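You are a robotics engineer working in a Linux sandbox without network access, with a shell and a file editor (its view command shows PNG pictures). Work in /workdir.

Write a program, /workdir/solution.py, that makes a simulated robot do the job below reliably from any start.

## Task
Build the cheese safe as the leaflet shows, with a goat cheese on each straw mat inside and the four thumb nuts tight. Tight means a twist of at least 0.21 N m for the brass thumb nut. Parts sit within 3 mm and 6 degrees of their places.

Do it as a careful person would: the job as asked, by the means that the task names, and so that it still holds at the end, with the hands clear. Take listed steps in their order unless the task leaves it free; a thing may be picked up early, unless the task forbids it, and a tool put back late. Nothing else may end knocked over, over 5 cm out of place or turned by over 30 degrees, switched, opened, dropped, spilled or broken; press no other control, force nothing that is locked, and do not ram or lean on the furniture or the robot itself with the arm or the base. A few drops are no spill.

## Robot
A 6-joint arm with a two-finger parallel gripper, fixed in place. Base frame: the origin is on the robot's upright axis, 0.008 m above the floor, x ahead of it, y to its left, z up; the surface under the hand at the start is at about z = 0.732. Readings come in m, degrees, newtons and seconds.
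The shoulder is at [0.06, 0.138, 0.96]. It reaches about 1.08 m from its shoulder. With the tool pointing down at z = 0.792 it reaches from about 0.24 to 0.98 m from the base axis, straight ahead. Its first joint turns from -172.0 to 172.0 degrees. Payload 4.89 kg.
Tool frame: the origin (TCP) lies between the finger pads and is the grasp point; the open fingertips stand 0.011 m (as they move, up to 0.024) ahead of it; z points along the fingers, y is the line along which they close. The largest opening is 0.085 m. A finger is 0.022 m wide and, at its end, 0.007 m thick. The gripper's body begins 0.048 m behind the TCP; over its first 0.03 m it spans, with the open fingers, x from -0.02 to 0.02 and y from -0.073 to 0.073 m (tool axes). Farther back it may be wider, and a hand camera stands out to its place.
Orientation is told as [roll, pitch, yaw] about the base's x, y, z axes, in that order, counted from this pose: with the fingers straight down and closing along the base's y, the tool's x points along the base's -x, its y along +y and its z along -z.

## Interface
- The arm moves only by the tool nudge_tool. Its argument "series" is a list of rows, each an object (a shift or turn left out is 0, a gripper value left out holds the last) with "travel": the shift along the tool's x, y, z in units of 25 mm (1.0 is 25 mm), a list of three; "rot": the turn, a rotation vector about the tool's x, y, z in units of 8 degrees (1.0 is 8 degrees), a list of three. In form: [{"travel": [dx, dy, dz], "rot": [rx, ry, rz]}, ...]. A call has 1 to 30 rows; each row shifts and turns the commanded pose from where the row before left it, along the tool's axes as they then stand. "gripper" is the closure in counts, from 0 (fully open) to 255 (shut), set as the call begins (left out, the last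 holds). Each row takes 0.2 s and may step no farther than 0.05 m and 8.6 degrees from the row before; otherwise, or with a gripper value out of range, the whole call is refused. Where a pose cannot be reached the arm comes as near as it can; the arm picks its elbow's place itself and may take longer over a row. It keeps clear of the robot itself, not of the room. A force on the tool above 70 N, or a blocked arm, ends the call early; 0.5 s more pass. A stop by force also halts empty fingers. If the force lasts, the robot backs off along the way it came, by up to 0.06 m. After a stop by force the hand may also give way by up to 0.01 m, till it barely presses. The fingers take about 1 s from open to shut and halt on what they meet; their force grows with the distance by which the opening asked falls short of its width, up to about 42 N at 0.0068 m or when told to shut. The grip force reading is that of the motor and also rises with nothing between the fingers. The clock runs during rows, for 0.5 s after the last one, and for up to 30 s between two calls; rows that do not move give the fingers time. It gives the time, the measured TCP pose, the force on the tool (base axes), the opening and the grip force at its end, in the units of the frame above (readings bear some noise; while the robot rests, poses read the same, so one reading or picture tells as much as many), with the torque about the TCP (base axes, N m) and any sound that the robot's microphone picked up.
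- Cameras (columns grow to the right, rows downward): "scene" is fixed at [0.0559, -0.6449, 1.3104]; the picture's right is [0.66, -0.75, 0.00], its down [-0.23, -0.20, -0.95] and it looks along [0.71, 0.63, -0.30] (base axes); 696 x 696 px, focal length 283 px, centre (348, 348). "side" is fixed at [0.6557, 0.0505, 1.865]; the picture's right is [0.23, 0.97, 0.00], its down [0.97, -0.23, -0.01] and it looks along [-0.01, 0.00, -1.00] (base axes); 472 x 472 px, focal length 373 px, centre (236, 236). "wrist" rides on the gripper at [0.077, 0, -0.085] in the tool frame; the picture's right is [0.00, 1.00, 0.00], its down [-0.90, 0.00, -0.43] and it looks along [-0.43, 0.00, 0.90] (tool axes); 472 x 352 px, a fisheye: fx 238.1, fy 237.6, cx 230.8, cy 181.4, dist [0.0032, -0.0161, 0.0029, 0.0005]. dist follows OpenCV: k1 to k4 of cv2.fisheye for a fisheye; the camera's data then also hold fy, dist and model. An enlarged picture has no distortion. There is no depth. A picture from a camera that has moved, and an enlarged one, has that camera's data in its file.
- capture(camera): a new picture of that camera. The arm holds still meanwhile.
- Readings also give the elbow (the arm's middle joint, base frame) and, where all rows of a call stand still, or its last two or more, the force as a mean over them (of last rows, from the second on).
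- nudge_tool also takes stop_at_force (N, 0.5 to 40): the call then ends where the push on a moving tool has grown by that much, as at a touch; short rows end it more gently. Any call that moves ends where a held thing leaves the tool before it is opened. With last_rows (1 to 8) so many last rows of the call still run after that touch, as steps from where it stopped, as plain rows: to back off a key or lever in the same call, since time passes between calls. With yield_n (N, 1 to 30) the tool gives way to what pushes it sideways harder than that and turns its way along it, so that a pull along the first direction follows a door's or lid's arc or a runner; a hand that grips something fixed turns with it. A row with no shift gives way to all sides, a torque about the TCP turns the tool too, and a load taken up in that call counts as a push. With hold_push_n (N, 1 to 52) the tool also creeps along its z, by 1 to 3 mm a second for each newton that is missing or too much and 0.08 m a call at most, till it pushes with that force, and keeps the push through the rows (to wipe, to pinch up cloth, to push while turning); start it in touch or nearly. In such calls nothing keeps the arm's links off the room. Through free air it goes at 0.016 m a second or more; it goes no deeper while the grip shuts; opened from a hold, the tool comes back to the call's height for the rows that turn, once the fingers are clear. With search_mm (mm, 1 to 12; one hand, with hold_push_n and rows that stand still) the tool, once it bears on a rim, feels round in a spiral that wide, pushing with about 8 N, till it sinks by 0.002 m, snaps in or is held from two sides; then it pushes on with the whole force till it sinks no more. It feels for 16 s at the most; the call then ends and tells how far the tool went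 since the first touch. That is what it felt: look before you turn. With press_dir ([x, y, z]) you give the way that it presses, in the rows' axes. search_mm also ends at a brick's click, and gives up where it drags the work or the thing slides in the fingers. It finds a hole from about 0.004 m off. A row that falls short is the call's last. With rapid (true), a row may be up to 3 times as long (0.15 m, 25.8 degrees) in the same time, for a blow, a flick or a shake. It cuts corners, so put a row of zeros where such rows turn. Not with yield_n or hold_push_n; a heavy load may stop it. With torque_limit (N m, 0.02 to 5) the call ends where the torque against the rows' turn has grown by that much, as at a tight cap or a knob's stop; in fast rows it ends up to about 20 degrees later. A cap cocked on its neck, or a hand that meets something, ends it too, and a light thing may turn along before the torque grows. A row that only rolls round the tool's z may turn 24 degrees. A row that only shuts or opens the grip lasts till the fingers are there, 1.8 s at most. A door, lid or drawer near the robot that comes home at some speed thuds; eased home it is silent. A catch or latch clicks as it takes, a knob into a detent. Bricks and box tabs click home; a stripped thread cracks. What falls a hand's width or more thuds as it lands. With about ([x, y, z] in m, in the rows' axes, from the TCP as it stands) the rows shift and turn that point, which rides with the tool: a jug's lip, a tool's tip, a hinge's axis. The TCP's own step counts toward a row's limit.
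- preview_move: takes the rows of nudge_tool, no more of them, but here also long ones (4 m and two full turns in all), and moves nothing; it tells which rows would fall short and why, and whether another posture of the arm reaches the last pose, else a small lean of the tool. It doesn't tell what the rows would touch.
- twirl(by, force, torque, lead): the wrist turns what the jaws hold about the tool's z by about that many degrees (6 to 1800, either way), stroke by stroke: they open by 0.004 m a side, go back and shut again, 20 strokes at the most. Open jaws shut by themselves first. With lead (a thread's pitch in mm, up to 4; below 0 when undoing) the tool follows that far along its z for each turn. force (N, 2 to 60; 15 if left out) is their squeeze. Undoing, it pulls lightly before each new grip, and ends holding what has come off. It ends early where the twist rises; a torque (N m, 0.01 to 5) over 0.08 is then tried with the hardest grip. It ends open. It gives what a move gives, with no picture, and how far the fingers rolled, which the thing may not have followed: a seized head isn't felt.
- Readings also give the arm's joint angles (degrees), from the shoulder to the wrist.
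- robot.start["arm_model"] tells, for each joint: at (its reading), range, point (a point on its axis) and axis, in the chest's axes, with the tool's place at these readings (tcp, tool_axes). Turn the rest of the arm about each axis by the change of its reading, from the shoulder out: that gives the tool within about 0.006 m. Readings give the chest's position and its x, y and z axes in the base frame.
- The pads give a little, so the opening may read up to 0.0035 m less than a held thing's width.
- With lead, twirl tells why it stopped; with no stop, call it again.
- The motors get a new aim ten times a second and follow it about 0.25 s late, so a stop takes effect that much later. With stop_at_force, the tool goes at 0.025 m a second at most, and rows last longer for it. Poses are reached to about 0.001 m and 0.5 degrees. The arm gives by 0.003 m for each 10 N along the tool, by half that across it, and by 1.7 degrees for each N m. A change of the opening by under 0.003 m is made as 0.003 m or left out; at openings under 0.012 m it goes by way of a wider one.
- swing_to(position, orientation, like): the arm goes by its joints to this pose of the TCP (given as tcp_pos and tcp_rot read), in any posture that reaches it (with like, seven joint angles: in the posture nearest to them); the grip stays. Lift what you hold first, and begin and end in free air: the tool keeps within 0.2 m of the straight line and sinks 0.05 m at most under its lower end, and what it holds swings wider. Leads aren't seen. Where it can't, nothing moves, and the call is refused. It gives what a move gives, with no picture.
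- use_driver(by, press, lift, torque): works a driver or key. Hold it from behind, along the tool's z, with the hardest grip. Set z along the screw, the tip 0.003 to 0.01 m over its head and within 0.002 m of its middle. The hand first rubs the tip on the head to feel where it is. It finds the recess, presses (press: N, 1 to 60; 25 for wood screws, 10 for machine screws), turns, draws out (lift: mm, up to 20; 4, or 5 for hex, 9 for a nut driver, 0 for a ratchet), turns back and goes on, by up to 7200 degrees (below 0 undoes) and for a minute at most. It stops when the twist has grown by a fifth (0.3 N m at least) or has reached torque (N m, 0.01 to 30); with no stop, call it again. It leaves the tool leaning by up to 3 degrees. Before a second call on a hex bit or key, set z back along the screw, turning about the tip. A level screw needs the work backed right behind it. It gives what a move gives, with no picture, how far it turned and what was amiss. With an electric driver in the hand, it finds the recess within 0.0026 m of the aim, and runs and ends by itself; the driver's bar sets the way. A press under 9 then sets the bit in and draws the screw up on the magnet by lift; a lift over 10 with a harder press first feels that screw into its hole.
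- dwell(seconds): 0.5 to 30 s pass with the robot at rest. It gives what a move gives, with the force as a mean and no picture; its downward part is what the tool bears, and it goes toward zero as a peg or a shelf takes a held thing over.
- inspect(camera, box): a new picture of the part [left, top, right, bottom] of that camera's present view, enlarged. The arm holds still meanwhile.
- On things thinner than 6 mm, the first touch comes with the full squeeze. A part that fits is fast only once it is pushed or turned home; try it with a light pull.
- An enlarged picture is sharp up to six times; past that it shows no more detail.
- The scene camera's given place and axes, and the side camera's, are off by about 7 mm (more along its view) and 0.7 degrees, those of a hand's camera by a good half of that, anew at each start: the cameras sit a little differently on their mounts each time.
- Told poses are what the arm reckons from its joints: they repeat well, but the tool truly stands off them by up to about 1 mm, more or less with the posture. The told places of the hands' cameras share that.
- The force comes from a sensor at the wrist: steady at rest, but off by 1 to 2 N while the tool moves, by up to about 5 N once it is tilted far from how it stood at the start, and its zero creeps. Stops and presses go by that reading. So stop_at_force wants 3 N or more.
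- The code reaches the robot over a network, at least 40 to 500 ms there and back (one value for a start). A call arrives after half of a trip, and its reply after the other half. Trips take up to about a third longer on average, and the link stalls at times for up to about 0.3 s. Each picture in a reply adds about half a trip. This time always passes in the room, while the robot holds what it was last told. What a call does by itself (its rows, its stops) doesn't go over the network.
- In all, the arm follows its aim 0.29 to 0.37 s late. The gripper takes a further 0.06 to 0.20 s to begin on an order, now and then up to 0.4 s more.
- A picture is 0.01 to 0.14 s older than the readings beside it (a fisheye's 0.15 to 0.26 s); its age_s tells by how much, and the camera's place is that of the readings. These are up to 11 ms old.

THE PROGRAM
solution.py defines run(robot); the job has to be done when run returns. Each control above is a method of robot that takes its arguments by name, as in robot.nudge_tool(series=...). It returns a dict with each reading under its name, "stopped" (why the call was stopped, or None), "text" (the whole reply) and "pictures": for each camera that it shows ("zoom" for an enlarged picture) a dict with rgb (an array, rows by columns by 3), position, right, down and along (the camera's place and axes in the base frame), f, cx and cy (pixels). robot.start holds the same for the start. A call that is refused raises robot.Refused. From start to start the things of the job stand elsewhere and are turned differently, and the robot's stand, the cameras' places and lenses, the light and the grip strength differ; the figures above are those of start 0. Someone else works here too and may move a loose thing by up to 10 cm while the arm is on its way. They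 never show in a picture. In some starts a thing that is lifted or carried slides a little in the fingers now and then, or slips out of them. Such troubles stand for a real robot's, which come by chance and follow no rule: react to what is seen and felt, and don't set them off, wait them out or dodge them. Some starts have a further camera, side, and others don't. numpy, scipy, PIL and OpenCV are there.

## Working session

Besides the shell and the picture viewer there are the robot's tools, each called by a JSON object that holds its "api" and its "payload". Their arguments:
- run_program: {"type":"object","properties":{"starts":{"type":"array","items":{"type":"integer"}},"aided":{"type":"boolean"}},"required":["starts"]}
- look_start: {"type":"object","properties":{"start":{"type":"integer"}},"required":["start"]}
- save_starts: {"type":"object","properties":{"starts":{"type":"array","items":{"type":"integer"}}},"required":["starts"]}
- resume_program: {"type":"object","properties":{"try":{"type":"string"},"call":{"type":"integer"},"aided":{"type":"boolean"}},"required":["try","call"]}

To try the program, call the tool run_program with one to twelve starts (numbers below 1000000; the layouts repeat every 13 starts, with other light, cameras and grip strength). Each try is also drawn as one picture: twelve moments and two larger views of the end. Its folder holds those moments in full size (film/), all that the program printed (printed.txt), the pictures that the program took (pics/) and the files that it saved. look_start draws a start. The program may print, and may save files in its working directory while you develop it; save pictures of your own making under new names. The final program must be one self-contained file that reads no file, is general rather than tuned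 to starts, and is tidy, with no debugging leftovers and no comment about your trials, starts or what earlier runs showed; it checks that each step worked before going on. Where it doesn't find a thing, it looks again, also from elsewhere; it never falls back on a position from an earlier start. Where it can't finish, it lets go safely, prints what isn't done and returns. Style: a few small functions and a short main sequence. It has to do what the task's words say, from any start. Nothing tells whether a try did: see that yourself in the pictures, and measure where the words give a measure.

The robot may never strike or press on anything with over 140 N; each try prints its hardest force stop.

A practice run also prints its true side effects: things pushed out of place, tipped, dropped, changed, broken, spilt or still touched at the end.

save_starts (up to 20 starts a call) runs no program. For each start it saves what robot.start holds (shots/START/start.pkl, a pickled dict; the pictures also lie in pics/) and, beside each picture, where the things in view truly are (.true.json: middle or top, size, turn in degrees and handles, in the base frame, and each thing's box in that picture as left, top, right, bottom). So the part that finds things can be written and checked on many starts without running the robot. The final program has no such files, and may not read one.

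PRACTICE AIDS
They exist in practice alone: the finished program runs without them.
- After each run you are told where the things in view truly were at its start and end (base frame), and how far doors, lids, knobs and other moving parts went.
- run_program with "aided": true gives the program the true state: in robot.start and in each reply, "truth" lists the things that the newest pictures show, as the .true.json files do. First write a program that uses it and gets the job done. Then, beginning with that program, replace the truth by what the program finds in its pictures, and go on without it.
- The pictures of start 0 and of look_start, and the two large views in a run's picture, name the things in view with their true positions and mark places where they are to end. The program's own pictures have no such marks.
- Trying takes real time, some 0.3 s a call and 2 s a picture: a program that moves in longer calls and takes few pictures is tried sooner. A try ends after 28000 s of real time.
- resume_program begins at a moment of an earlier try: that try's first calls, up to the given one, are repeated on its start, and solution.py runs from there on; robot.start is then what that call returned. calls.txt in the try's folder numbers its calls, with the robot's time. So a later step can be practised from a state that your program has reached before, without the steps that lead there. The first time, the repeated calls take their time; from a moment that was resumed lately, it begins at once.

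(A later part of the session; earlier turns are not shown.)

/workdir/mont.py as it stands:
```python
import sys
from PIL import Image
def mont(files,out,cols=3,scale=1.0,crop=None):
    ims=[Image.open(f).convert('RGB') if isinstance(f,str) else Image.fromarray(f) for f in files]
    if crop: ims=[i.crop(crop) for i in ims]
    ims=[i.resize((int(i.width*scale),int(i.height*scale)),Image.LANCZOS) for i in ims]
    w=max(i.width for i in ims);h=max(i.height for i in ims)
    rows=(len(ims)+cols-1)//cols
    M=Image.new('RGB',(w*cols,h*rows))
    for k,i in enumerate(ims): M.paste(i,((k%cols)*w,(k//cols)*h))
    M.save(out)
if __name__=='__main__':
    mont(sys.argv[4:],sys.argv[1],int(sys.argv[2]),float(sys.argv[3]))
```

{"api": "run_program", "payload": {"starts": [9,2,11,7], "aided": true}}

```text
start 9: the program ran to its end; ended at 1535 s after 782 calls; force stops 0; side effects: none; picture: runs/021_start9/film.png
truly, at the start (base frame, m): grooved post middle [0.524, 0.418, 0.793], turned -90.0 degrees; grooved post middle [0.417, 0.445, 0.793], turned -16.0 degrees; grooved post middle [0.423, 0.507, 0.793], turned 172.0 degrees; grooved post middle [0.427, 0.563, 0.793], turned 77.0 degrees; short mesh panel middle [0.577, 0.522, 0.8], turned -76.0 degrees; short mesh panel middle [0.617, 0.532, 0.8], turned -76.0 degrees; long mesh panel middle [0.657, 0.542, 0.8], turned -76.0 degrees; long mesh panel middle [0.698, 0.553, 0.8], turned -76.0 degrees; round goat cheese middle [0.387, 0.042, 0.754], turned 29.0 degrees; round goat cheese middle [0.481, 0.089, 0.758], turned -104.0 degrees; cheese safe roof middle [0.741, -0.06, 0.758], turned -142.0 degrees; brass thumb nut middle [0.469, 0.18, 0.747], turned -50.0 degrees; brass thumb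 nut middle [0.411, 0.184, 0.747], turned 83.0 degrees; brass thumb nut middle [0.753, 0.143, 0.747], turned -39.0 degrees; brass thumb nut middle [0.43, 0.356, 0.747], turned 124.0 degrees; cheese safe base middle [0.614, 0.253, 0.811], turned -91.0 degrees
truly, at the end (base frame, m): grooved post middle [0.524, 0.418, 0.793], turned -90.0 degrees; grooved post middle [0.55, 0.338, 0.811], turned -90.0 degrees; grooved post middle [0.548, 0.169, 0.811], turned 0.0 degrees; grooved post middle [0.427, 0.563, 0.793], turned 77.0 degrees; short mesh panel middle [0.579, 0.524, 0.8], turned -77.0 degrees; short mesh panel middle [0.623, 0.534, 0.8], turned -77.0 degrees; long mesh panel middle [0.661, 0.543, 0.8], turned -77.0 degrees; long mesh panel middle [0.701, 0.553, 0.8], turned -77.0 degrees; round goat cheese middle [0.614, 0.291, 0.772], turned 31.0 degrees; round goat cheese middle [0.613, 0.215, 0.772], turned -23.0 degrees; cheese safe roof middle [0.741, -0.06, 0.758], turned -142.0 degrees; brass thumb nut middle [0.469, 0.18, 0.747], turned -50.0 degrees; brass thumb nut middle [0.411, 0.184, 0.747], turned 83.0 degrees; brass thumb nut middle [0.753, 0.143, 0.747], turned -39.0 degrees; brass thumb nut middle [0.43, 0.356, 0.747], turned 124.0 degrees; panel stand middle [0.64, 0.538, 0.751], turned -77.0 degrees
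Trying again: the cheese is not as it seemed.
Trying again: a part slipped out of the fingers.
Trying again: practice.
Trying again: a part slipped out of the fingers.
Trying again: the fingers met something beside the post.
Trying again: the post cannot be reached.
Trying again: the post cannot be reached.
Trying again: the post cannot be reached.
Trying again: the post cannot be reached.
Trying again: the post cannot be reached.
Trying again: the post cannot be reached.
Trying again: the post cannot be reached.
Trying again: the post cannot be reached.
Trying again: the post cannot be reached.
Trying again: the post cannot be reached.
Trying again: the post cannot be reached.
Trying again: the post cannot be reached.
Trying again: the post cannot be reached.
Trying again: the post cannot be reached.
Trying again: the post cannot be reached.
Trying again: the post cannot be reached.
Trying again: the post cannot be reached.
Trying again: the post cannot be reached.
Trying again: the post cannot be reached.
Trying again: the post cannot be reached.
Trying again: the post cannot be reached.
Trying again: the post cannot be reached.
Trying again: the post cannot be reached.
Trying again: the post cannot be reached.
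Trying again: the post cannot be reached.
Trying again: the post cannot be reached.
Trying again: the post cannot be reached.
Trying again: the post cannot be reached.
Trying again: the post cannot be reached.
Trying again: the post cannot be reached.
Trying again: the post cannot be reached.
Not fitted: post, post, short panel, short panel, long panel, long panel, roof, thumb nut, thumb nut, thumb nut, thumb nut.

start 2: the program ran to its end; ended at 1418 s after 762 calls; force stops 0; side effects: none; picture: runs/021_start2/film.png
truly, at the start (base frame, m): grooved post middle [0.487, 0.536, 0.798], turned -95.0 degrees; grooved post middle [0.398, 0.589, 0.798], turned 29.0 degrees; grooved post middle [0.326, 0.537, 0.798], turned -147.0 degrees; grooved post middle [0.542, 0.787, 0.798], turned 89.0 degrees; short mesh panel middle [0.574, 0.593, 0.805], turned -64.0 degrees; short mesh panel middle [0.61, 0.611, 0.805], turned -64.0 degrees; long mesh panel middle [0.647, 0.629, 0.805], turned -64.0 degrees; long mesh panel middle [0.684, 0.648, 0.805], turned -64.0 degrees; round goat cheese middle [0.397, 0.408, 0.759], turned -149.0 degrees; round goat cheese middle [0.386, 0.16, 0.759], turned 16.0 degrees; cheese safe roof middle [0.758, 0.14, 0.763], turned -157.0 degrees; brass thumb nut middle [0.268, 0.528, 0.752], turned 138.0 degrees; brass thumb nut middle [0.412, 0.497, 0.752], turned 109.0 degrees; brass thumb nut middle [0.733, 0.431, 0.752], turned 50.0 degrees; brass thumb nut middle [0.812, 0.436, 0.752], turned -27.0 degrees
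truly, at the end (base frame, m): grooved post middle [0.513, 0.608, 0.756], turned 178.0 degrees; grooved post middle [0.523, 0.3, 0.815], turned 7.0 degrees; grooved post middle [0.504, 0.467, 0.815], turned -83.0 degrees; grooved post middle [0.542, 0.787, 0.798], turned 89.0 degrees; short mesh panel middle [0.574, 0.593, 0.805], turned -64.0 degrees; short mesh panel middle [0.611, 0.611, 0.805], turned -64.0 degrees; long mesh panel middle [0.647, 0.629, 0.805], turned -64.0 degrees; long mesh panel middle [0.684, 0.648, 0.805], turned -64.0 degrees; round goat cheese middle [0.581, 0.354, 0.777], turned -56.0 degrees; round goat cheese middle [0.573, 0.428, 0.777], turned 16.0 degrees; cheese safe roof middle [0.758, 0.14, 0.763], turned -157.0 degrees; brass thumb nut middle [0.268, 0.528, 0.752], turned 138.0 degrees; brass thumb nut middle [0.412, 0.497, 0.752], turned 109.0 degrees; brass thumb nut middle [0.733, 0.431, 0.752], turned 50.0 degrees; brass thumb nut middle [0.812, 0.436, 0.752], turned -27.0 degrees; panel stand middle [0.629, 0.62, 0.756], turned -64.0 degrees
Trying again: practice.
Trying again: practice.
Trying again: practice.
Trying again: practice.
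Trying again: the post cannot be reached.
Trying again: the post cannot be reached.
Trying again: the post cannot be reached.
Trying again: the post cannot be reached.
Trying again: the post cannot be reached.
Trying again: the post cannot be reached.
Trying again: the post cannot be reached.
Trying again: the post cannot be reached.
Trying again: the post cannot be reached.
Trying again: the post cannot be reached.
Trying again: the post cannot be reached.
Trying again: the post cannot be reached.
Trying again: the post cannot be reached.
Trying again: the post cannot be reached.
Trying again: the post cannot be reached.
Trying again: the post cannot be reached.
Trying again: the post cannot be reached.
Trying again: the post cannot be reached.
Trying again: the post cannot be reached.
Trying again: the post cannot be reached.
Trying again: the post cannot be reached.
Trying again: the post cannot be reached.
Trying again: the post cannot be reached.
Trying again: the post cannot be reached.
Trying again: the post cannot be reached.
Trying again: the post cannot be reached.
Trying again: the post cannot be reached.
Trying again: the post cannot be reached.
Trying again: the post cannot be reached.
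Trying again: the post cannot be reached.
Trying again: the post cannot be reached.
Not fitted: post, post, short panel, short panel, long panel, long panel, roof, thumb nut, thumb nut, thumb nut, thumb nut.

start 11: the program ran to its end; ended at 1278 s after 693 calls; force stops 0; side effects: none; picture: runs/021_start11/film.png
truly, at the start (base frame, m): grooved post middle [0.705, 0.322, 0.791], turned -84.0 degrees; grooved post middle [0.619, 0.316, 0.791], turned 16.0 degrees; grooved post middle [0.563, 0.325, 0.791], turned -161.0 degrees; grooved post middle [0.725, 0.41, 0.791], turned 68.0 degrees; short mesh panel middle [0.804, 0.297, 0.799], turned -95.0 degrees; short mesh panel middle [0.847, 0.293, 0.799], turned -95.0 degrees; long mesh panel middle [0.89, 0.29, 0.799], turned -95.0 degrees; long mesh panel middle [0.933, 0.286, 0.799], turned -95.0 degrees; round goat cheese middle [0.497, 0.055, 0.751], turned 178.0 degrees; round goat cheese middle [0.644, -0.119, 0.758], turned 109.0 degrees; cheese safe roof middle [0.893, -0.217, 0.755], turned 161.0 degrees; brass thumb nut middle [0.575, 0.017, 0.743], turned 103.0 degrees; brass thumb nut middle [0.458, 0.244, 0.743], turned 13.0 degrees; brass thumb nut middle [0.702, 0.271, 0.743], turned 157.0 degrees; brass thumb nut middle [0.667, -0.234, 0.743], turned 117.0 degrees
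truly, at the end (base frame, m): grooved post middle [0.743, 0.344, 0.748], turned 158.0 degrees; grooved post middle [0.67, 0.008, 0.809], turned -4.0 degrees; grooved post middle [0.683, 0.184, 0.809], turned -94.0 degrees; grooved post middle [0.725, 0.41, 0.791], turned 68.0 degrees; short mesh panel middle [0.807, 0.297, 0.799], turned -95.0 degrees; short mesh panel middle [0.847, 0.293, 0.799], turned -95.0 degrees; long mesh panel middle [0.89, 0.29, 0.799], turned -95.0 degrees; long mesh panel middle [0.933, 0.286, 0.799], turned -95.0 degrees; round goat cheese middle [0.745, 0.13, 0.769], turned -130.0 degrees; round goat cheese middle [0.741, 0.052, 0.769], turned 43.0 degrees; cheese safe roof middle [0.893, -0.217, 0.755], turned 161.0 degrees; brass thumb nut middle [0.575, 0.017, 0.743], turned 103.0 degrees; brass thumb nut middle [0.458, 0.244, 0.743], turned 13.0 degrees; brass thumb nut middle [0.703, 0.271, 0.743], turned 157.0 degrees; brass thumb nut middle [0.667, -0.234, 0.743], turned 117.0 degrees; panel stand middle [0.868, 0.291, 0.748], turned -95.0 degrees
Trying again: practice.
Trying again: practice.
Trying again: the post cannot be reached.
Trying again: the post cannot be reached.
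Trying again: the post cannot be reached.
Trying again: the post cannot be reached.
Trying again: the post cannot be reached.
Trying again: the post cannot be reached.
Trying again: the post cannot be reached.
Trying again: the post cannot be reached.
Trying again: the post cannot be reached.
Trying again: the post cannot be reached.
Trying again: the post cannot be reached.
Trying again: the post cannot be reached.
Trying again: the post cannot be reached.
Trying again: the post cannot be reached.
Trying again: the post cannot be reached.
Trying again: the post cannot be reached.
Trying again: the post cannot be reached.
Trying again: the post cannot be reached.
Trying again: the post cannot be reached.
Trying again: the post cannot be reached.
Trying again: the post cannot be reached.
Trying again: the post cannot be reached.
Trying again: the post cannot be reached.
Trying again: the post cannot be reached.
Trying again: the post cannot be reached.
Trying again: the post cannot be reached.
Trying again: the post cannot be reached.
Trying again: the post cannot be reached.
Trying again: the post cannot be reached.
Trying again: the post cannot be reached.
Trying again: the post cannot be reached.
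Trying again: the post cannot be reached.
Trying again: the post cannot be reached.
Trying again: the post cannot be reached.
Not fitted: post, post, short panel, short panel, long panel, long panel, roof, thumb nut, thumb nut, thumb nut, thumb nut.

start 7: the program ran to its end; ended at 1747 s after 815 calls; force stops 0; side effects: none; picture: runs/021_start7/film.png
truly, at the start (base frame, m): grooved post middle [0.419, 0.469, 0.791], turned -57.0 degrees; grooved post middle [0.35, 0.568, 0.791], turned 2.0 degrees; grooved post middle [0.367, 0.615, 0.791], turned -174.0 degrees; grooved post middle [0.38, 0.701, 0.791], turned 68.0 degrees; short mesh panel middle [0.489, 0.652, 0.798], turned -107.0 degrees; short mesh panel middle [0.526, 0.64, 0.798], turned -107.0 degrees; long mesh panel middle [0.563, 0.628, 0.798], turned -107.0 degrees; long mesh panel middle [0.6, 0.617, 0.798], turned -107.0 degrees; round goat cheese middle [0.72, 0.339, 0.755], turned 45.0 degrees; round goat cheese middle [0.377, 0.209, 0.755], turned -121.0 degrees; cheese safe roof middle [0.685, 0.167, 0.759], turned 77.0 degrees; brass thumb nut middle [0.318, 0.402, 0.748], turned -152.0 degrees; brass thumb nut middle [0.73, 0.554, 0.748], turned -53.0 degrees; brass thumb nut middle [0.372, 0.524, 0.748], turned 137.0 degrees; brass thumb nut middle [0.752, 0.427, 0.748], turned -51.0 degrees; cheese slate middle [0.496, 0.178, 0.744], turned -82.0 degrees
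truly, at the end (base frame, m): grooved post middle [0.487, 0.522, 0.753], turned -77.0 degrees; grooved post middle [0.284, 0.566, 0.753], turned -88.0 degrees; grooved post middle [0.367, 0.615, 0.791], turned -174.0 degrees; grooved post middle [0.38, 0.701, 0.791], turned 68.0 degrees; short mesh panel middle [0.489, 0.652, 0.798], turned -107.0 degrees; short mesh panel middle [0.526, 0.64, 0.798], turned -107.0 degrees; long mesh panel middle [0.563, 0.628, 0.798], turned -107.0 degrees; long mesh panel middle [0.6, 0.617, 0.798], turned -107.0 degrees; round goat cheese middle [0.558, 0.368, 0.772], turned 84.0 degrees; round goat cheese middle [0.548, 0.437, 0.772], turned -112.0 degrees; cheese safe roof middle [0.685, 0.167, 0.759], turned 77.0 degrees; brass thumb nut middle [0.318, 0.402, 0.748], turned -152.0 degrees; brass thumb nut middle [0.73, 0.554, 0.748], turned -53.0 degrees; brass thumb nut middle [0.372, 0.524, 0.748], turned 137.0 degrees; brass thumb nut middle [0.752, 0.427, 0.748], turned -51.0 degrees; panel stand middle [0.545, 0.634, 0.753], turned -107.0 degrees
Trying again: practice.
Trying again: practice.
Trying again: the fingers met something beside the post.
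Trying again: the fingers met something beside the post.
Trying again: the fingers met something beside the post.
Trying again: the fingers met something beside the post.
Trying again: the fingers met something beside the post.
Trying again: the fingers met something beside the post.
Trying again: the fingers met something beside the post.
Trying again: the fingers met something beside the post.
Trying again: the fingers met something beside the post.
Trying again: the fingers met something beside the post.
Trying again: the fingers met something beside the post.
Trying again: the fingers met something beside the post.
Trying again: the fingers met something beside the post.
Trying again: the fingers met something beside the post.
Trying again: the fingers met something beside the post.
Trying again: the fingers met something beside the post.
Trying again: the fingers met something beside the post.
Trying again: the fingers met something beside the post.
Trying again: the fingers met something beside the post.
Trying again: the fingers met something beside the post.
Trying again: the fingers met something beside the post.
Trying again: the fingers met something beside the post.
Trying again: the fingers met something beside the post.
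Trying again: the fingers met something beside the post.
Trying again: the fingers met something beside the post.
Trying again: the fingers met something beside the post.
Trying again: the fingers met something beside the post.
Trying again: the fingers met something beside the post.
Trying again: the fingers met something beside the post.
Trying again: the post cannot be reached.
Trying again: the post cannot be reached.
Trying again: the post cannot be reached.
Trying again: the post cannot be reached.
Trying again: the post cannot be reached.
Trying again: the post cannot be reached.
Trying again: the post cannot be reached.
Not fitted: post, post, post, post, short panel, short panel, long panel, long panel, roof, thumb nut, thumb nut, thumb nut, thumb nut.
```

```bash
cd /workdir; cat > rec.sh <<'E'
#!/bin/bash
# recovery lines of a run
grep -e TROUBLE -e examine -e candidate -e ' put ' -e 'down False' -e ' plan [0-9][0-9][0-9]' -e 'seek base' -e Error -e DROP runs/$1/dev.txt | sed 's/; the commanded pose is now the measured one//; s/\([0-9]\.[0-9]\)[0-9]\([ )]\)\(.*)\)/\1\2\3/; s/ z \[.*//' | sed -E ':a; s/(\([^)]*[0-9])\.[0-9]+/\1/; ta' | cut -c1-${2:-170}
E
chmod +x rec.sh; for s in 9 2 11 7; do echo == $s; ./rec.sh 021_start$s | awk '{print} /cannot be reached/{exit}' | tail -22 | head -22; done; python3 mont.py pics/m.png 4 1 $(for s in 9 2 11 7; do ls runs/021_start$s/z*.jpg | tail -2| head -1; done)
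```

```text
== 9
201/443  examine post (430 478 847 | -0 0 156) 0.98 TRUE [0.432, 0.479, 0.793] yaw 156.0 tilt 0
201/443   candidate (608 464 761 | -100 29 -165) 0.61
209/457  examine post (607 464 761 | -102 35 -172) 0.54 TRUE [0.524, 0.418, 0.793] yaw -90.0 tilt 0
209/457   candidate (687 359 757 | -123 79 146) 0.58
225/485  examine post (430 478 846 | -0 0 156) 0.98 TRUE [0.432, 0.479, 0.793] yaw 156.0 tilt 0
240/522 TROUBLE a part slipped out of the fingers post (548 170 899 | -179 -0 89)
250/541   candidate (547 170 864 | -0 0 -0) 0.92
258/571  examine post (547 170 864 | -0 -0 -0) 0.90 TRUE [0.548, 0.17, 0.811] yaw -1.0 tilt 0
258/571   candidate (699 218 752 | -84 48 -86) 0.58
270/592  examine post (547 170 865 | -0 0 -0) 0.89 TRUE [0.548, 0.17, 0.811] yaw -1.0 tilt 0
309/671  examine post (608 463 768 | -101 31 -171) 0.52 TRUE [0.524, 0.418, 0.793] yaw -90.0 tilt 0
309/671  plan 882 (579 564 793 | -130 -46 -122) (-6 0 1 | 180 -20 180) False
314/683  down False (7 0 -7 | 0 -0 0) [ 1.9 -6.5 -1.8]
314/683 TROUBLE the fingers met something beside the post post (573 566 801 | -130 -46 -121)
328/709  examine post (608 464 768 | -101 28 -172) 0.37 TRUE [0.524, 0.418, 0.793] yaw -90.0 tilt 0
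336/723   candidate (662 587 755 | -70 59 -59) 0.68
344/753  examine post (657 589 779 | -63 56 -54) 0.30 TRUE [0.524, 0.418, 0.793] yaw -90.0 tilt 0
344/753   candidate (683 359 753 | -92 -27 2) 0.53
344/753   candidate (552 565 761 | -104 48 92) 0.64
352/765  examine post (552 564 764 | -109 45 89) 0.67 TRUE [0.427, 0.563, 0.793] yaw 77.0 tilt 0
360/778  examine post (552 564 761 | -108 43 90) 0.59 TRUE [0.427, 0.563, 0.793] yaw 77.0 tilt 0
360/778 TROUBLE the post cannot be reached post (654 619 969 | -179 -4 -142)
== 2
56/131   candidate (392 156 774 | 0 -0 -105) 0.97
64/162  examine cheese (391 155 775 | 0 -0 -16) 0.89 TRUE [0.392, 0.156, 0.759] yaw 28.0 tilt 0
76/185  examine cheese (391 155 775 | -0 -0 70) 0.84 TRUE [0.392, 0.156, 0.759] yaw 28.0 tilt 0
110/247 PRACTICE DROP cheese 10 22
110/247 TROUBLE practice cheese (525 369 945 | -179 0 -104)
120/264   candidate (406 398 774 | -1 -0 -176) 1.00
128/294  examine cheese (405 398 775 | 0 0 -173) 0.91 TRUE [0.406, 0.399, 0.759] yaw -91.0 tilt 180
142/318  examine cheese (405 398 775 | 0 0 -0) 0.89 TRUE [0.406, 0.399, 0.759] yaw -91.0 tilt 180
206/445 PRACTICE DROP post 4 17
206/445 TROUBLE practice post (414 552 1013 | 179 -0 -153)
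216/461   candidate (376 637 756 | 65 88 7) 0.87
224/492  examine post (375 637 756 | 77 89 19) 0.76 TRUE [0.347, 0.683, 0.756] yaw 32.0 tilt 90
240/520  examine post (375 637 755 | 67 89 10) 0.79 TRUE [0.347, 0.683, 0.756] yaw 32.0 tilt 90
240/520  plan 234 (323 721 768 | -179 -40 -58) (-15 0 4 | 130 0 -90) (398 588 851 | 0 0 -90)
253/551   put (-0 0 -1 | 0 0 0) F[ 2.   1.5 -0.3] M[0.09 0.2  0.22] TRUE [0.399, 0.589, 0.798] yaw -90.0 tilt 2
267/576  examine post (397 589 851 | -0 0 -90) 0.98 TRUE [0.397, 0.589, 0.798] yaw -90.0 tilt 0
306/658 PRACTICE DROP post 2 32
306/658 TROUBLE practice post (487 535 1013 | -179 0 -95)
316/674   candidate (512 554 756 | -77 -89 166) 0.81
324/705  examine post (511 553 756 | -15 -89 103) 0.79 TRUE [0.513, 0.608, 0.756] yaw 178.0 tilt 90
340/730  examine post (512 553 756 | -77 -89 165) 0.79 TRUE [0.513, 0.608, 0.756] yaw 178.0 tilt 90
340/730 TROUBLE the post cannot be reached post (562 660 957 | -178 -5 -136)
== 11
46/114 PRACTICE DROP cheese 6 19
46/114 TROUBLE practice cheese (604 87 940 | -179 -0 174)
56/130   candidate (532 63 734 | -179 -0 -137) 1.00
64/161  examine cheese (532 63 767 | 0 0 118) 0.95 TRUE [0.533, 0.064, 0.751] yaw -176.0 tilt 0
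76/184  examine cheese (532 63 767 | -0 0 25) 0.92 TRUE [0.533, 0.064, 0.751] yaw -176.0 tilt 0
195/421 PRACTICE DROP post 9 34
195/421 TROUBLE practice post (729 243 1016 | -180 0 -130)
205/437   candidate (721 291 747 | -167 -89 -123) 0.77
213/469  examine post (722 291 747 | -77 -89 146) 0.76 TRUE [0.743, 0.344, 0.748] yaw 158.0 tilt 90
213/469   candidate (829 40 754 | -78 29 -92) 0.52
229/496  examine post (722 291 747 | -71 -89 140) 0.79 TRUE [0.743, 0.344, 0.748] yaw 158.0 tilt 90
229/496 TROUBLE the post cannot be reached post (809 369 954 | -178 -5 -163)
== 7
633/1386  examine post (438 511 752 | -116 89 76) 0.82 TRUE [0.487, 0.522, 0.753] yaw -77.0 tilt 90
633/1386  plan 1049 (440 511 763 | 179 55 -167) (10 0 4 | 180 -35 -0) (377 209 842 | 0 0 -150)
638/1399  down False (-7 0 -7 | 0 0 0) [-1.6 -0.9 -1.1]
638/1399 TROUBLE the fingers met something beside the post post (438 511 773 | 179 55 -167)
652/1425  examine post (438 510 752 | -92 89 100) 0.80 TRUE [0.487, 0.522, 0.753] yaw -77.0 tilt 90
652/1425  plan 1064 (445 512 765 | 179 40 -167) (14 0 4 | 180 -50 -0) (377 209 842 | 0 0 120)
657/1437  down False (-6 0 -10 | 0 0 0) [-2.  -0.6 -1.3]
657/1437 TROUBLE the fingers met something beside the post post (444 512 778 | 179 40 -167)
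671/1462  examine post (438 510 752 | 131 89 -35) 0.83 TRUE [0.487, 0.522, 0.753] yaw -77.0 tilt 90
671/1462  plan 1071 (445 512 765 | 179 -40 12) (-14 0 4 | 180 -50 180) (377 209 842 | 0 0 -30)
676/1477  down False (7 -0 -10 | 0 -0 0) [-1.5 -0.6 -1.5]
676/1477 TROUBLE the fingers met something beside the post post (443 512 778 | -179 -39 12)
690/1505  examine post (438 510 752 | -102 89 89) 0.82 TRUE [0.487, 0.522, 0.753] yaw -77.0 tilt 90
690/1505  plan 1095 (440 511 763 | -179 -55 12) (-10 0 4 | -180 -35 -180) (377 209 842 | 0 0 -30)
696/1521  down False (8 -0 -7 | 0 0 -0) [-1.9 -1.  -1.1]
696/1521 TROUBLE the fingers met something beside the post post (438 511 774 | -179 -55 12)
710/1549  examine post (438 510 752 | 94 89 -72) 0.84 TRUE [0.487, 0.522, 0.753] yaw -77.0 tilt 90
710/1549  plan 1101 (440 511 764 | -179 55 -166) (10 0 4 | 180 -35 -0) (377 209 842 | 0 0 -150)
715/1562  down False (-5 0 -6 | 0 0 0) [-3.8 -1.  -1.1]
715/1562 TROUBLE the fingers met something beside the post post (437 511 772 | -179 54 -167)
729/1588  examine post (438 510 752 | 105 89 -61) 0.84 TRUE [0.487, 0.522, 0.753] yaw -77.0 tilt 90
729/1588 TROUBLE the post cannot be reached post (539 571 944 | -179 -5 -140)
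```

View /workdir/pics/m.png

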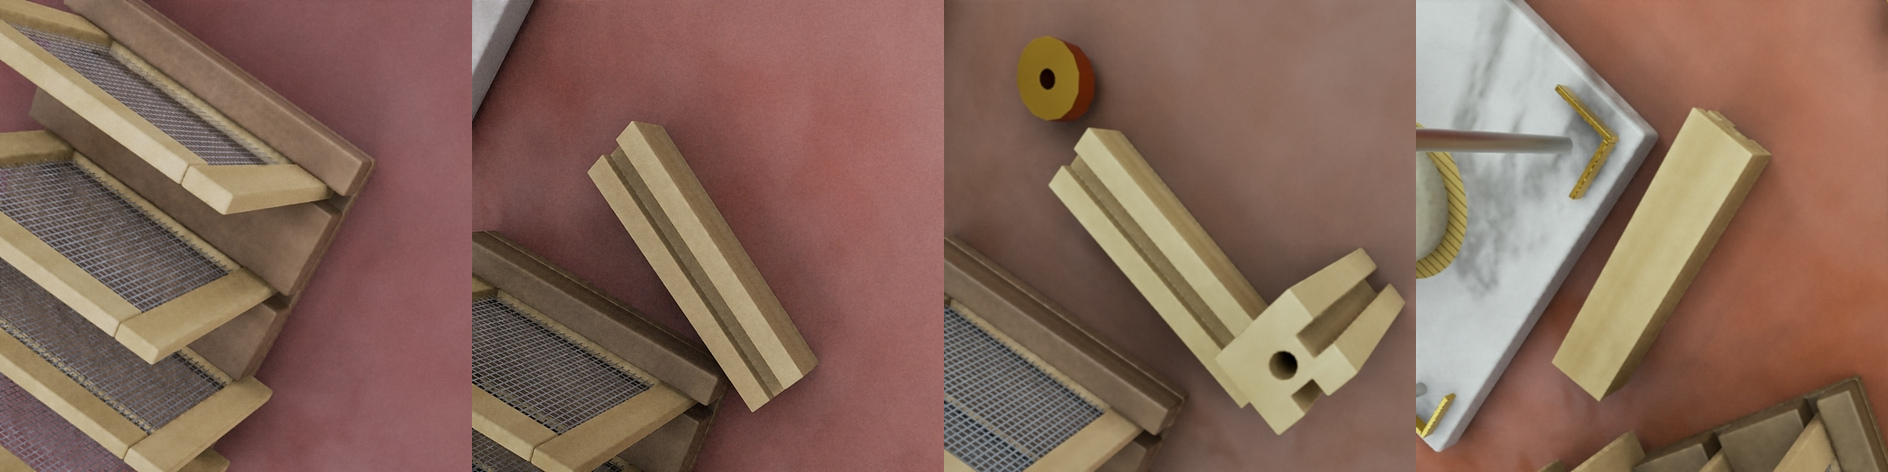

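```bash
cd /workdir && ls && cat build.sh && wc -l src/* && cat src/a_arm.py src/b_shapes.py
```

```text
__pycache__
ba0.py
build.sh
drops.py
ed.py
lib0.py
meas.py
meas2.py
meas3.py
mont.py
off.py
ov.py
ovc.py
pics
rec.sh
runs
shots
show.sh
solution.py
src
src_v1
src_v2
start0
t_base.py
t_dm.py
t_dn.py
t_plan.py
t_plan2.py
t_q.py
t_q2.py
t_r.py
t_rod.py
t_s.py
t_s2.py
t_spot.py
vis0.py
x9.pkl
#!/bin/bash
cd /workdir
if [ "$1" = final ]; then cat src/[a-g]_*.py | grep -v '^ *LOG(' > solution.py; else cat src/[a-g]_*.py $1 src/z_dev.py > solution.py; fi
python3 -m py_compile solution.py && wc -l solution.py
  228 src/a_arm.py
  207 src/b_shapes.py
  157 src/c_camera.py
  128 src/d_spot.py
   21 src/dev_head.py
  276 src/e_bench.py
  397 src/f_work.py
  392 src/old_core.py
   29 src/x_drop.py
   10 src/x_hand.py
   11 src/x_mesh.py
   18 src/x_q.py
   19 src/x_slip.py
   23 src/x_survey.py
   50 src/z_dev.py
 1966 total
"""Builds the cheese safe: cheeses, posts, short panels, long panels, roof, thumb nuts.

Everything is measured in enlarged pictures of the wrist camera, by fitting the parts' outlines
to their edges. Poses are 4 x 4 frames in metres. A part's frame lies in the middle of its top
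face. Shapes are given in kit millimetres, whose true length is measured on the base.
"""
from dataclasses import dataclass
from functools import partial
from itertools import product
from typing import Callable

import cv2
import numpy as np
from scipy import ndimage
from scipy.spatial import ConvexHull
from scipy.spatial.transform import Rotation


class Trouble(Exception):
    """A step did not work."""


class Dropped(Trouble):
    """What the hand held has left it."""


class Lost(Trouble):
    """A thing was looked for everywhere, in vain."""


# ---------------------------------------------------------------- frames

UP = np.array([0.0, 0.0, 1.0])
FINGERS_DOWN = np.diag([-1.0, 1.0, -1.0, 1.0])
norm, inv = np.linalg.norm, np.linalg.inv


def frame(x=0.0, y=0.0, z=0.0, roll=0.0, pitch=0.0, yaw=0.0):
    pose = np.eye(4)
    pose[:3, :3] = Rotation.from_euler("xyz", [roll, pitch, yaw], degrees=True).as_matrix()
    pose[:3, 3] = x, y, z
    return pose


def twist(shift, rotvec):
    pose = np.eye(4)
    pose[:3, :3] = cv2.Rodrigues(np.array(rotvec, float))[0]
    pose[:3, 3] = shift
    return pose


def apply(pose, points):
    return np.asarray(points) @ pose[:3, :3].T + pose[:3, 3]


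def unit(v):
    return v / (norm(v, axis=-1, keepdims=True) + 1e-12)


def raised(pose, height):
    return frame(z=height) @ pose


def yaw_of(pose):
    return np.degrees(np.arctan2(pose[1, 0], pose[0, 0]))


def turn_between(a, b):
    """The rotation vector from pose a to pose b, in a's axes and in degrees."""
    return Rotation.from_matrix(a[:3, :3].T @ b[:3, :3]).as_rotvec(degrees=True)


def gap(a, b):
    return norm(a[:3, 3] - b[:3, 3])


def level_gap(a, b):
    return norm(a[:2, 3] - b[:2, 3])


def lean_of(pose):
    return np.degrees(np.arccos(min(1.0, abs(pose[2, 2]))))


# ---------------------------------------------------------------- the arm

SHOULDER = np.array([0.06, 0.0, 0.96])
HAND_LENGTH, WRIST_LINK, WRIST_SIDE = 0.2423, 0.1, 0.1327
MAX_STRETCH, MAX_ROLL = 0.808, 165.0
MAX_OPENING = 0.085


def wrist_axes(position, axis):
    """The tool's axes with the last joint at zero, and the places of the three wrist joints."""
    wrist = position - HAND_LENGTH * axis
    x, y, _ = wrist - SHOULDER
    pan = np.arctan2(y, x) - np.arcsin(min(1.0, WRIST_SIDE / np.hypot(x, y)))
    side = np.array([-np.sin(pan), np.cos(pan), 0.0])
    link = unit(np.cross(axis, side))
    joints = np.cumsum([wrist, -WRIST_LINK * link, -WRIST_SIDE * side], axis=0)
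    return np.c_[-link, np.cross(link, axis), axis], joints


def posture(pose):
    """The arm's stretch (m) and the angle of its last joint (degrees) at a tool pose."""
    axes, joints = wrist_axes(pose[:3, 3], pose[:3, 2])
    x, y, _ = pose[:3, 0] @ axes
    return norm(joints[2] - SHOULDER), np.degrees(np.arctan2(y, x))


def tool_pose(position, axis=-UP, roll=0.0):
    pose = frame(*position)
    pose[:3, :3] = wrist_axes(pose[:3, 3], axis)[0]
    return pose @ frame(yaw=roll)


def reachable(pose):
    stretch, roll = posture(pose)
    joints = wrist_axes(pose[:3, 3], pose[:3, 2])[1]
    sideways = abs(unit(joints[1] - joints[2]) @ pose[:3, 2])
    return 0.2 < stretch <= MAX_STRETCH and abs(roll) <= MAX_ROLL and sideways < 0.93


def within_reach(pose, pivot=None):
    """The pose, leant about a pivot as far as the arm needs in order to reach it."""
    pivot = pose[:3, 3] if pivot is None else pivot
    lean = twist(pivot, 0.01 * unit(np.cross(pivot - SHOULDER, UP))) @ frame(*-pivot)
    for _ in range(90):
        if posture(pose)[0] <= MAX_STRETCH + 0.003:
            break
        pose = lean @ pose
    return pose


def way_between(a, b, count):
    """Poses on a straight line along which the last joint turns evenly, clear of its ends."""
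    rolls = np.linspace(posture(a)[1], posture(b)[1], count + 1)
    way = [within_reach(tool_pose(mix[:3, 3], unit(mix[:3, 2]), roll))
           for mix, roll in zip(np.linspace(a, b, count + 1), rolls)]
    return [a] + way[1:-1] + [b]


def rows_between(a, b, step):
    count = int(gap(a, b) / step) + 1
    count = max(count, int(abs(posture(b)[1] - posture(a)[1]) / 12) + 1)
    while True:
        way = way_between(a, b, count)
        rows = [{"travel": ((inv(p) @ q)[:3, 3] / 0.025).tolist(),
                 "rot": (turn_between(p, q) / 8).tolist()} for p, q in zip(way, way[1:])]
        if max(norm(row["rot"]) for row in rows) <= 1.05 or count > 200:
            return rows
        count += 1 + count // 8


def backed(tool, distance):
    """The tool drawn off along its pads, as nearly upward as may be."""
    way = unit(UP - tool[2, 1] * tool[:3, 1] - 0.2 * tool[:3, 2])
    return frame(*distance * way) @ tool


def fingertip(opening):
    """How far the fingertips stand ahead of the TCP."""
    return np.sqrt(0.0572 ** 2 - (opening / 2 - 0.006) ** 2) - 0.033


def hand_balls(opening):
    """Balls (centre, radius) that fill the fingers, knuckles, palm, body, cable box and camera."""
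    tip, pad = 1000 * fingertip(opening), 500 * opening
    blocks = (((-7.5, -2.5, 2.5, 7.5), (pad + 3.5,), tip - np.arange(3.5, 40, 5), 3.7),
              ((-7, 7), (pad + 12,), (tip - 45,), 13), ((-7, 7), (33 + pad / 1.4,), (-72, -55), 14),
              ((0,), (0, 22), (-68, -90), 22), ((0,), (0,), (-120, -150, -180), 42),
              ((-45,), (8,), (-93, -112), 16), ((58, 83), (0,), (-100,), 22))
    return np.array([(x, side * y, z, radius) for *grid, radius in blocks
                     for x, y, z in product(*grid) for side in (1, -1)]) / 1000


class Arm:
    """Moves the tool and keeps the newest readings."""

    def __init__(self, robot):
        self.robot = robot
        self.note(robot.start)

    def note(self, reply):
        self.pose = frame(*reply["tcp_pos"], *reply["tcp_rot"]) @ FINGERS_DOWN
        self.force, self.moment = np.array(reply["force"]), np.array(reply["moment"])
        self.opening, self.squeeze = reply["grip_width"], reply["gripper_force"]
        if "left the tool" in (reply.get("stopped") or ""):
            raise Dropped("a part slipped out of the fingers")
        return reply

    def move(self, *poses, step=0.04, **options):
        """Goes through the poses and comes to rest. Tells whether nothing stopped it."""
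        way = (self.pose,) + poses
        rows = [row for a, b in zip(way, way[1:]) for row in rows_between(a, b, step) + [{}]]
        rows.append({})
        for first in range(0, len(rows), 30):
            reply = self.note(self.robot.nudge_tool(series=rows[first:first + 30], **options))
            if reply["stopped"]:
                return False
        return True

    def travel(self, goal, height):
        """Goes to a pose by way of the free air above a height."""
        ends = [within_reach(raised(p, max(0.0, height - p[2, 3]))) for p in (self.pose, goal)]
        if not self.move(*ends, goal) or gap(self.pose, goal) > 0.02:
            raise Trouble("the arm was stopped on its way")

    def edge_toward(self, goal, tip):
        """A damped step that brings a point of the tool's frame toward its place at the goal.

        The joints stick and slip, so the tool's lean is left as it is."""
        here, there = apply(self.pose, tip), apply(goal, tip)
        yaw = self.pose[2, :3] @ turn_between(self.pose, goal)
        aim = here + (there - here) * [0.7, 0.7, 1.0]
        self.move(frame(*aim, yaw=0.7 * yaw) @ frame(*-here) @ self.pose, step=0.003)

    def lower(self, depth, step, force):
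        """Feels its way straight down. Tells whether it got there without a touch."""
        before = self.force[2]
        free = self.move(raised(self.pose, -depth), step=step, stop_at_force=force)
        return free and self.force[2] - before < force

    def jaws(self, opening):
        counts = int(np.clip(round(255 * (1 - opening / MAX_OPENING)), 0, 255))
        self.note(self.robot.nudge_tool(series=[{}], gripper=counts))


# ---------------------------------------------------------------- the parts' shapes
# An outline is an array of edge points with their tangents, as seen from a point `eye`.
# The tangents keep the part on their left.

CORNERS = np.array([[1, 1], [-1, 1], [-1, -1], [1, -1]])
RODS = CORNERS * [85.0, 65.0]
SLAB, ROD_TOP, MAT_X, MAT_RADIUS = 18.0, 129.5, 38.0, 30.9
POST_HEIGHT, PANEL_HEIGHT, BAR, RACK_FLOOR, ROOF_THICKNESS = 110.0, 109.0, 15.0, 8.0, 10.0
ROOF_TOP = POST_HEIGHT + ROOF_THICKNESS
POST_SECTION = np.array([[-13, -13], [13, -13], [13, -3.65], [7, -3.65], [7, 3.65], [13, 3.65],
                         [13, 13], [3.65, 13], [3.65, 7], [-3.65, 7], [-3.65, 13], [-13, 13]])
CHEESE_RINGS = (0, 21.0), (-2.5, 23.4), (-16, 25.15), (-29.5, 23.4), (-32, 21.0)


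def circle(centre, radius, count=32):
    """A disc's edge or, with a radius below zero, a hole's."""
    angle = np.linspace(0, 2 * np.pi, count, endpoint=False)
    out = np.c_[np.cos(angle), np.sin(angle), np.zeros(count)]
    return np.c_[centre + radius * out, np.cross(UP, out)]


def line(a, b, count=8):
    along = np.subtract(b, a)
    shares = np.arange(1, count + 1)[:, None] / (count + 1)
    return np.hstack([a + shares * along, 0 * shares + unit(along)])


def sides(corners):
    return zip(corners, np.roll(corners, -1, axis=0))


def rounded(edges, radius, eye):
    """The silhouette of round bars that run along the edges."""
    out = unit(np.cross(edges[:, 3:], eye - edges[:, :3]))
    return np.c_[edges[:, :3] + radius * out, edges[:, 3:]]


def facing(edges, eye):
    """How squarely the wall under each level edge faces the eye, from -1 to 1."""
    return (unit(eye - edges[:, :3]) * np.cross(edges[:, 3:], UP)).sum(1)


def prism(corners, top, foot, eye):
    """The end of an upright prism that faces the eye, and the outer walls that do."""
    edges = []
    for a, b in sides(corners):
        out = unit(np.array([b[1] - a[1], a[0] - b[0]]))
        outer = ((corners - a) @ out < 0.01).all()
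        shown = outer and (eye[:2] - a) @ out > 0.08 * norm(eye - foot * UP)
        for z, end_shown in ((top, eye[2] > top), (foot, eye[2] < foot)):
            if shown or end_shown:
                edges.append(line([*a, z], [*b, z], int(1.7 * np.sqrt(norm(b - a)))))
        if shown:
            edges += [line([*c, top], [*c, foot], int(top - foot) // 12) for c in (a, b)]
    return np.vstack(edges)


def drum(radius, top, foot, eye):
    """The rims and flanks of a drum. Seen end on, only the near rim counts."""
    oblique = norm(eye[:2]) > 0.5 * norm(eye)
    edges = [rounded(line(a * UP, b * UP, int(top - foot) // 2), radius, eye)
             for a, b in ((top, foot), (foot, top)) if oblique]
    for z, shown in ((top, eye[2] > top), (foot, eye[2] < foot)):
        rim = circle(z * UP, radius, int(3.3 * radius))
        edges.append(rim[shown | oblique & (facing(rim, eye) > 0)])
    return np.vstack(edges)


def slab_outline(eye):
    rim = np.vstack([line([*a, -2], [*b, -2], 40) for a, b in sides(CORNERS * [106, 86])])
    return rounded(rim[facing(rim, eye) < -0.01], 2.0, eye)


def slab_and_mats(eye):
    mats = [circle([x, 0, 0], -MAT_RADIUS, 48) for x in (-MAT_X, MAT_X)]
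    return np.vstack([slab_outline(eye)] + mats)


def base_outline(eye):
    rods = [rounded(line([*rod, a], [*rod, b]), 2.85, eye)
            for rod in RODS for a, b in ((20, 120), (120, 20))]
    return np.vstack([slab_and_mats(eye)] + rods)


def rod_outline(eye):
    """The bevelled tip of a rod, from above."""
    rim = circle([0, 0, -1], 3.0, 36)
    return np.vstack([circle([0, 0, 0], 2.0, 36), rim[facing(rim, eye) < 0.03]])


def cheese_outline(eye):
    rings = np.vstack([circle([0, 0, z], radius, 64)[:, :3] for z, radius in CHEESE_RINGS])
    ahead = unit(-eye)
    right = unit(np.cross(ahead, np.eye(3)[np.argmin(abs(ahead))]))
    rays = (rings - eye) @ np.c_[right, np.cross(right, ahead), ahead]
    hull = ConvexHull(rays[:, :2] / rays[:, 2:])
    loop = np.r_[hull.vertices, hull.vertices[0]]
    run = np.r_[0, np.cumsum(norm(np.diff(hull.points[loop], axis=0), axis=1))]
    share, index = np.modf(np.interp(np.arange(64) / 64 * run[-1], run, np.arange(len(run))))
    starts, ends = rings[loop[index.astype(int)]], rings[loop[index.astype(int) + 1]]
    return np.c_[starts + share[:, None] * (ends - starts), unit(ends - starts)]


def post_outline(eye):
    return np.vstack([prism(POST_SECTION, 0, -POST_HEIGHT, eye), circle([0, 0, 0], -3.62, 20)])


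def panel_outline(length, eye):
    """The frame and, where the eye looks well onto its face, the window in it."""
    edges = [prism(CORNERS * [length / 2, 3.0], 0, -PANEL_HEIGHT, eye)]
    middle, face = -PANEL_HEIGHT / 2 * UP, np.array([0, np.sign(eye[1]), 0])
    if unit(eye - middle) @ face > 0.4:
        halves = [[face[1] * (length / 2 - BAR), 0, 0], [0, 0, PANEL_HEIGHT / 2 - BAR]]
        for a, b in sides(middle + CORNERS @ halves):
            hidden = (eye - a) @ (2 * middle - a - b) < 0
            edges.append(line(a + 3 * hidden * face, b + 3 * hidden * face, 12))
    return np.vstack(edges)


def roof_outline(eye):
    return np.vstack([prism(CORNERS * [104, 84], 0, -ROOF_THICKNESS, eye)]
                     + [circle([*rod, 0], -3.9, 12) for rod in RODS])


def nut_outline(eye):
    """The head, what shows of the boss under it, and the bore where the eye looks into it."""
    boss = drum(8.5, -12, -17, eye)
    rays = eye - boss[:, :3]
    beside_head = boss[:, :2] + rays[:, :2] * (-12 - boss[:, 2:3]) / np.maximum(rays[:, 2:], 1e-6)
    bores = [circle(z * UP, -3.3, 20) for z, way in ((0, 1), (-17, -1)) if way * unit(eye)[2] > 0.5]
    return np.vstack([drum(12.85, 0, -12, eye), boss[norm(beside_head, axis=1) > 12.85], *bores])


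@dataclass(frozen=True)
class Kind:
    name: str
    outline: Callable
    size: tuple
    symmetry: int               # it looks the same after so many degrees about its z
    flip: tuple = ()            # z and yaw of the frame from which it is gripped upside down
    pinch: tuple = ()           # where to grip it: how far toward the camera, and its z
    width: float = 0.0          # between the pads
    entry: float = 0.0          # how high above its place it meets its rod or grooves
    floor: float = 0.0          # how high above the table it is laid out
    tint: tuple = (-1, 3, -1)   # a mix of red, green and blue in which it outshines the table


ROUND = 30
BASE = Kind("base", slab_and_mats, (216, 176, SLAB), 180, tint=(0, 0, 1))
ROD = Kind("rod", rod_outline, (6, 6, ROD_TOP), ROUND)
HANDLE = Kind("roof handle", None, (80, 14, 30), 180)
SLOT = Kind("slot of the panel stand", None, (160, 50, 21), 180)
CHEESE = Kind("cheese", cheese_outline, (50.3, 50.3, 32), ROUND, (-32, 0), (0, -12), 50.3)
POST = Kind("post", post_outline, (26, 26, POST_HEIGHT), 360, (-POST_HEIGHT, 90), (0, -20), 26,
            ROD_TOP)
PANELS = SHORT_PANEL, LONG_PANEL = [
    Kind(name, partial(panel_outline, length), (length, 6, PANEL_HEIGHT), 180, (-PANEL_HEIGHT, 0),
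         (length / 2 - 52, -14), 6, POST_HEIGHT, RACK_FLOOR)
    for name, length in (("short panel", 114.5), ("long panel", 154.5))]
ROOF = Kind("roof", roof_outline, (208, 168, ROOF_THICKNESS), 180, (), (0, 18), 13.5,
            ROD_TOP - POST_HEIGHT)
NUT = Kind("thumb nut", nut_outline, (25.7, 25.7, 17), ROUND, (-12, 0), (0, 0), 25.4,
           ROD_TOP - ROOF_TOP)


@dataclass(eq=False)
class Part:
    kind: Kind
    pose: np.ndarray
    astray: bool = False    # it does not stand the way that parts are laid out

    def corners(self, mm):
        box = np.array(list(product((-0.5, 0.5), (-0.5, 0.5), (0, -1))))
        return apply(self.pose, box * self.kind.size * mm)

    def middle(self, mm):
        return self.corners(mm).mean(0)

    def top(self, mm):
        return self.corners(mm)[:, 2].max()

    def distance(self, points, mm):
        """How far points lie outside of the part's box or drum."""
        half = np.array(self.kind.size) * mm / 2
        local = abs(apply(inv(self.pose), points) + half * UP)
        if self.kind.symmetry == ROUND:
            local = np.c_[norm(local[:, :2], axis=1), 0 * local[:, 1], local[:, 2]]
        return norm(np.maximum(local - half, 0), axis=1)


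@dataclass
class Seat:
    """Where a part belongs on the base (x, y, z, yaw), and the corners that it is set by."""
    kind: Kind
    place: tuple
    corners: tuple


POST_SEATS = [Seat(POST, (*RODS[k], POST_HEIGHT, 180 + 90 * k), (k - 2, k)) for k in range(4)]
SEATS = ([Seat(CHEESE, (side * MAT_X, 0, CHEESE.size[2] + 1), (0, 2)) for side in (1, -1)]
         + POST_SEATS
         + [Seat(kind, (*(RODS[k] + RODS[k - 1]) / 2, PANEL_HEIGHT, 90 + 90 * k), (k - 1, k))
            for kind, k in ((SHORT_PANEL, 0), (SHORT_PANEL, 2), (LONG_PANEL, 1), (LONG_PANEL, 3))]
         + [Seat(ROOF, (0, 0, ROOF_TOP), (0, 1, 2, 3))]
         + [Seat(NUT, (*RODS[k], ROOF_TOP + NUT.size[2]), (k,)) for k in range(4)])
```

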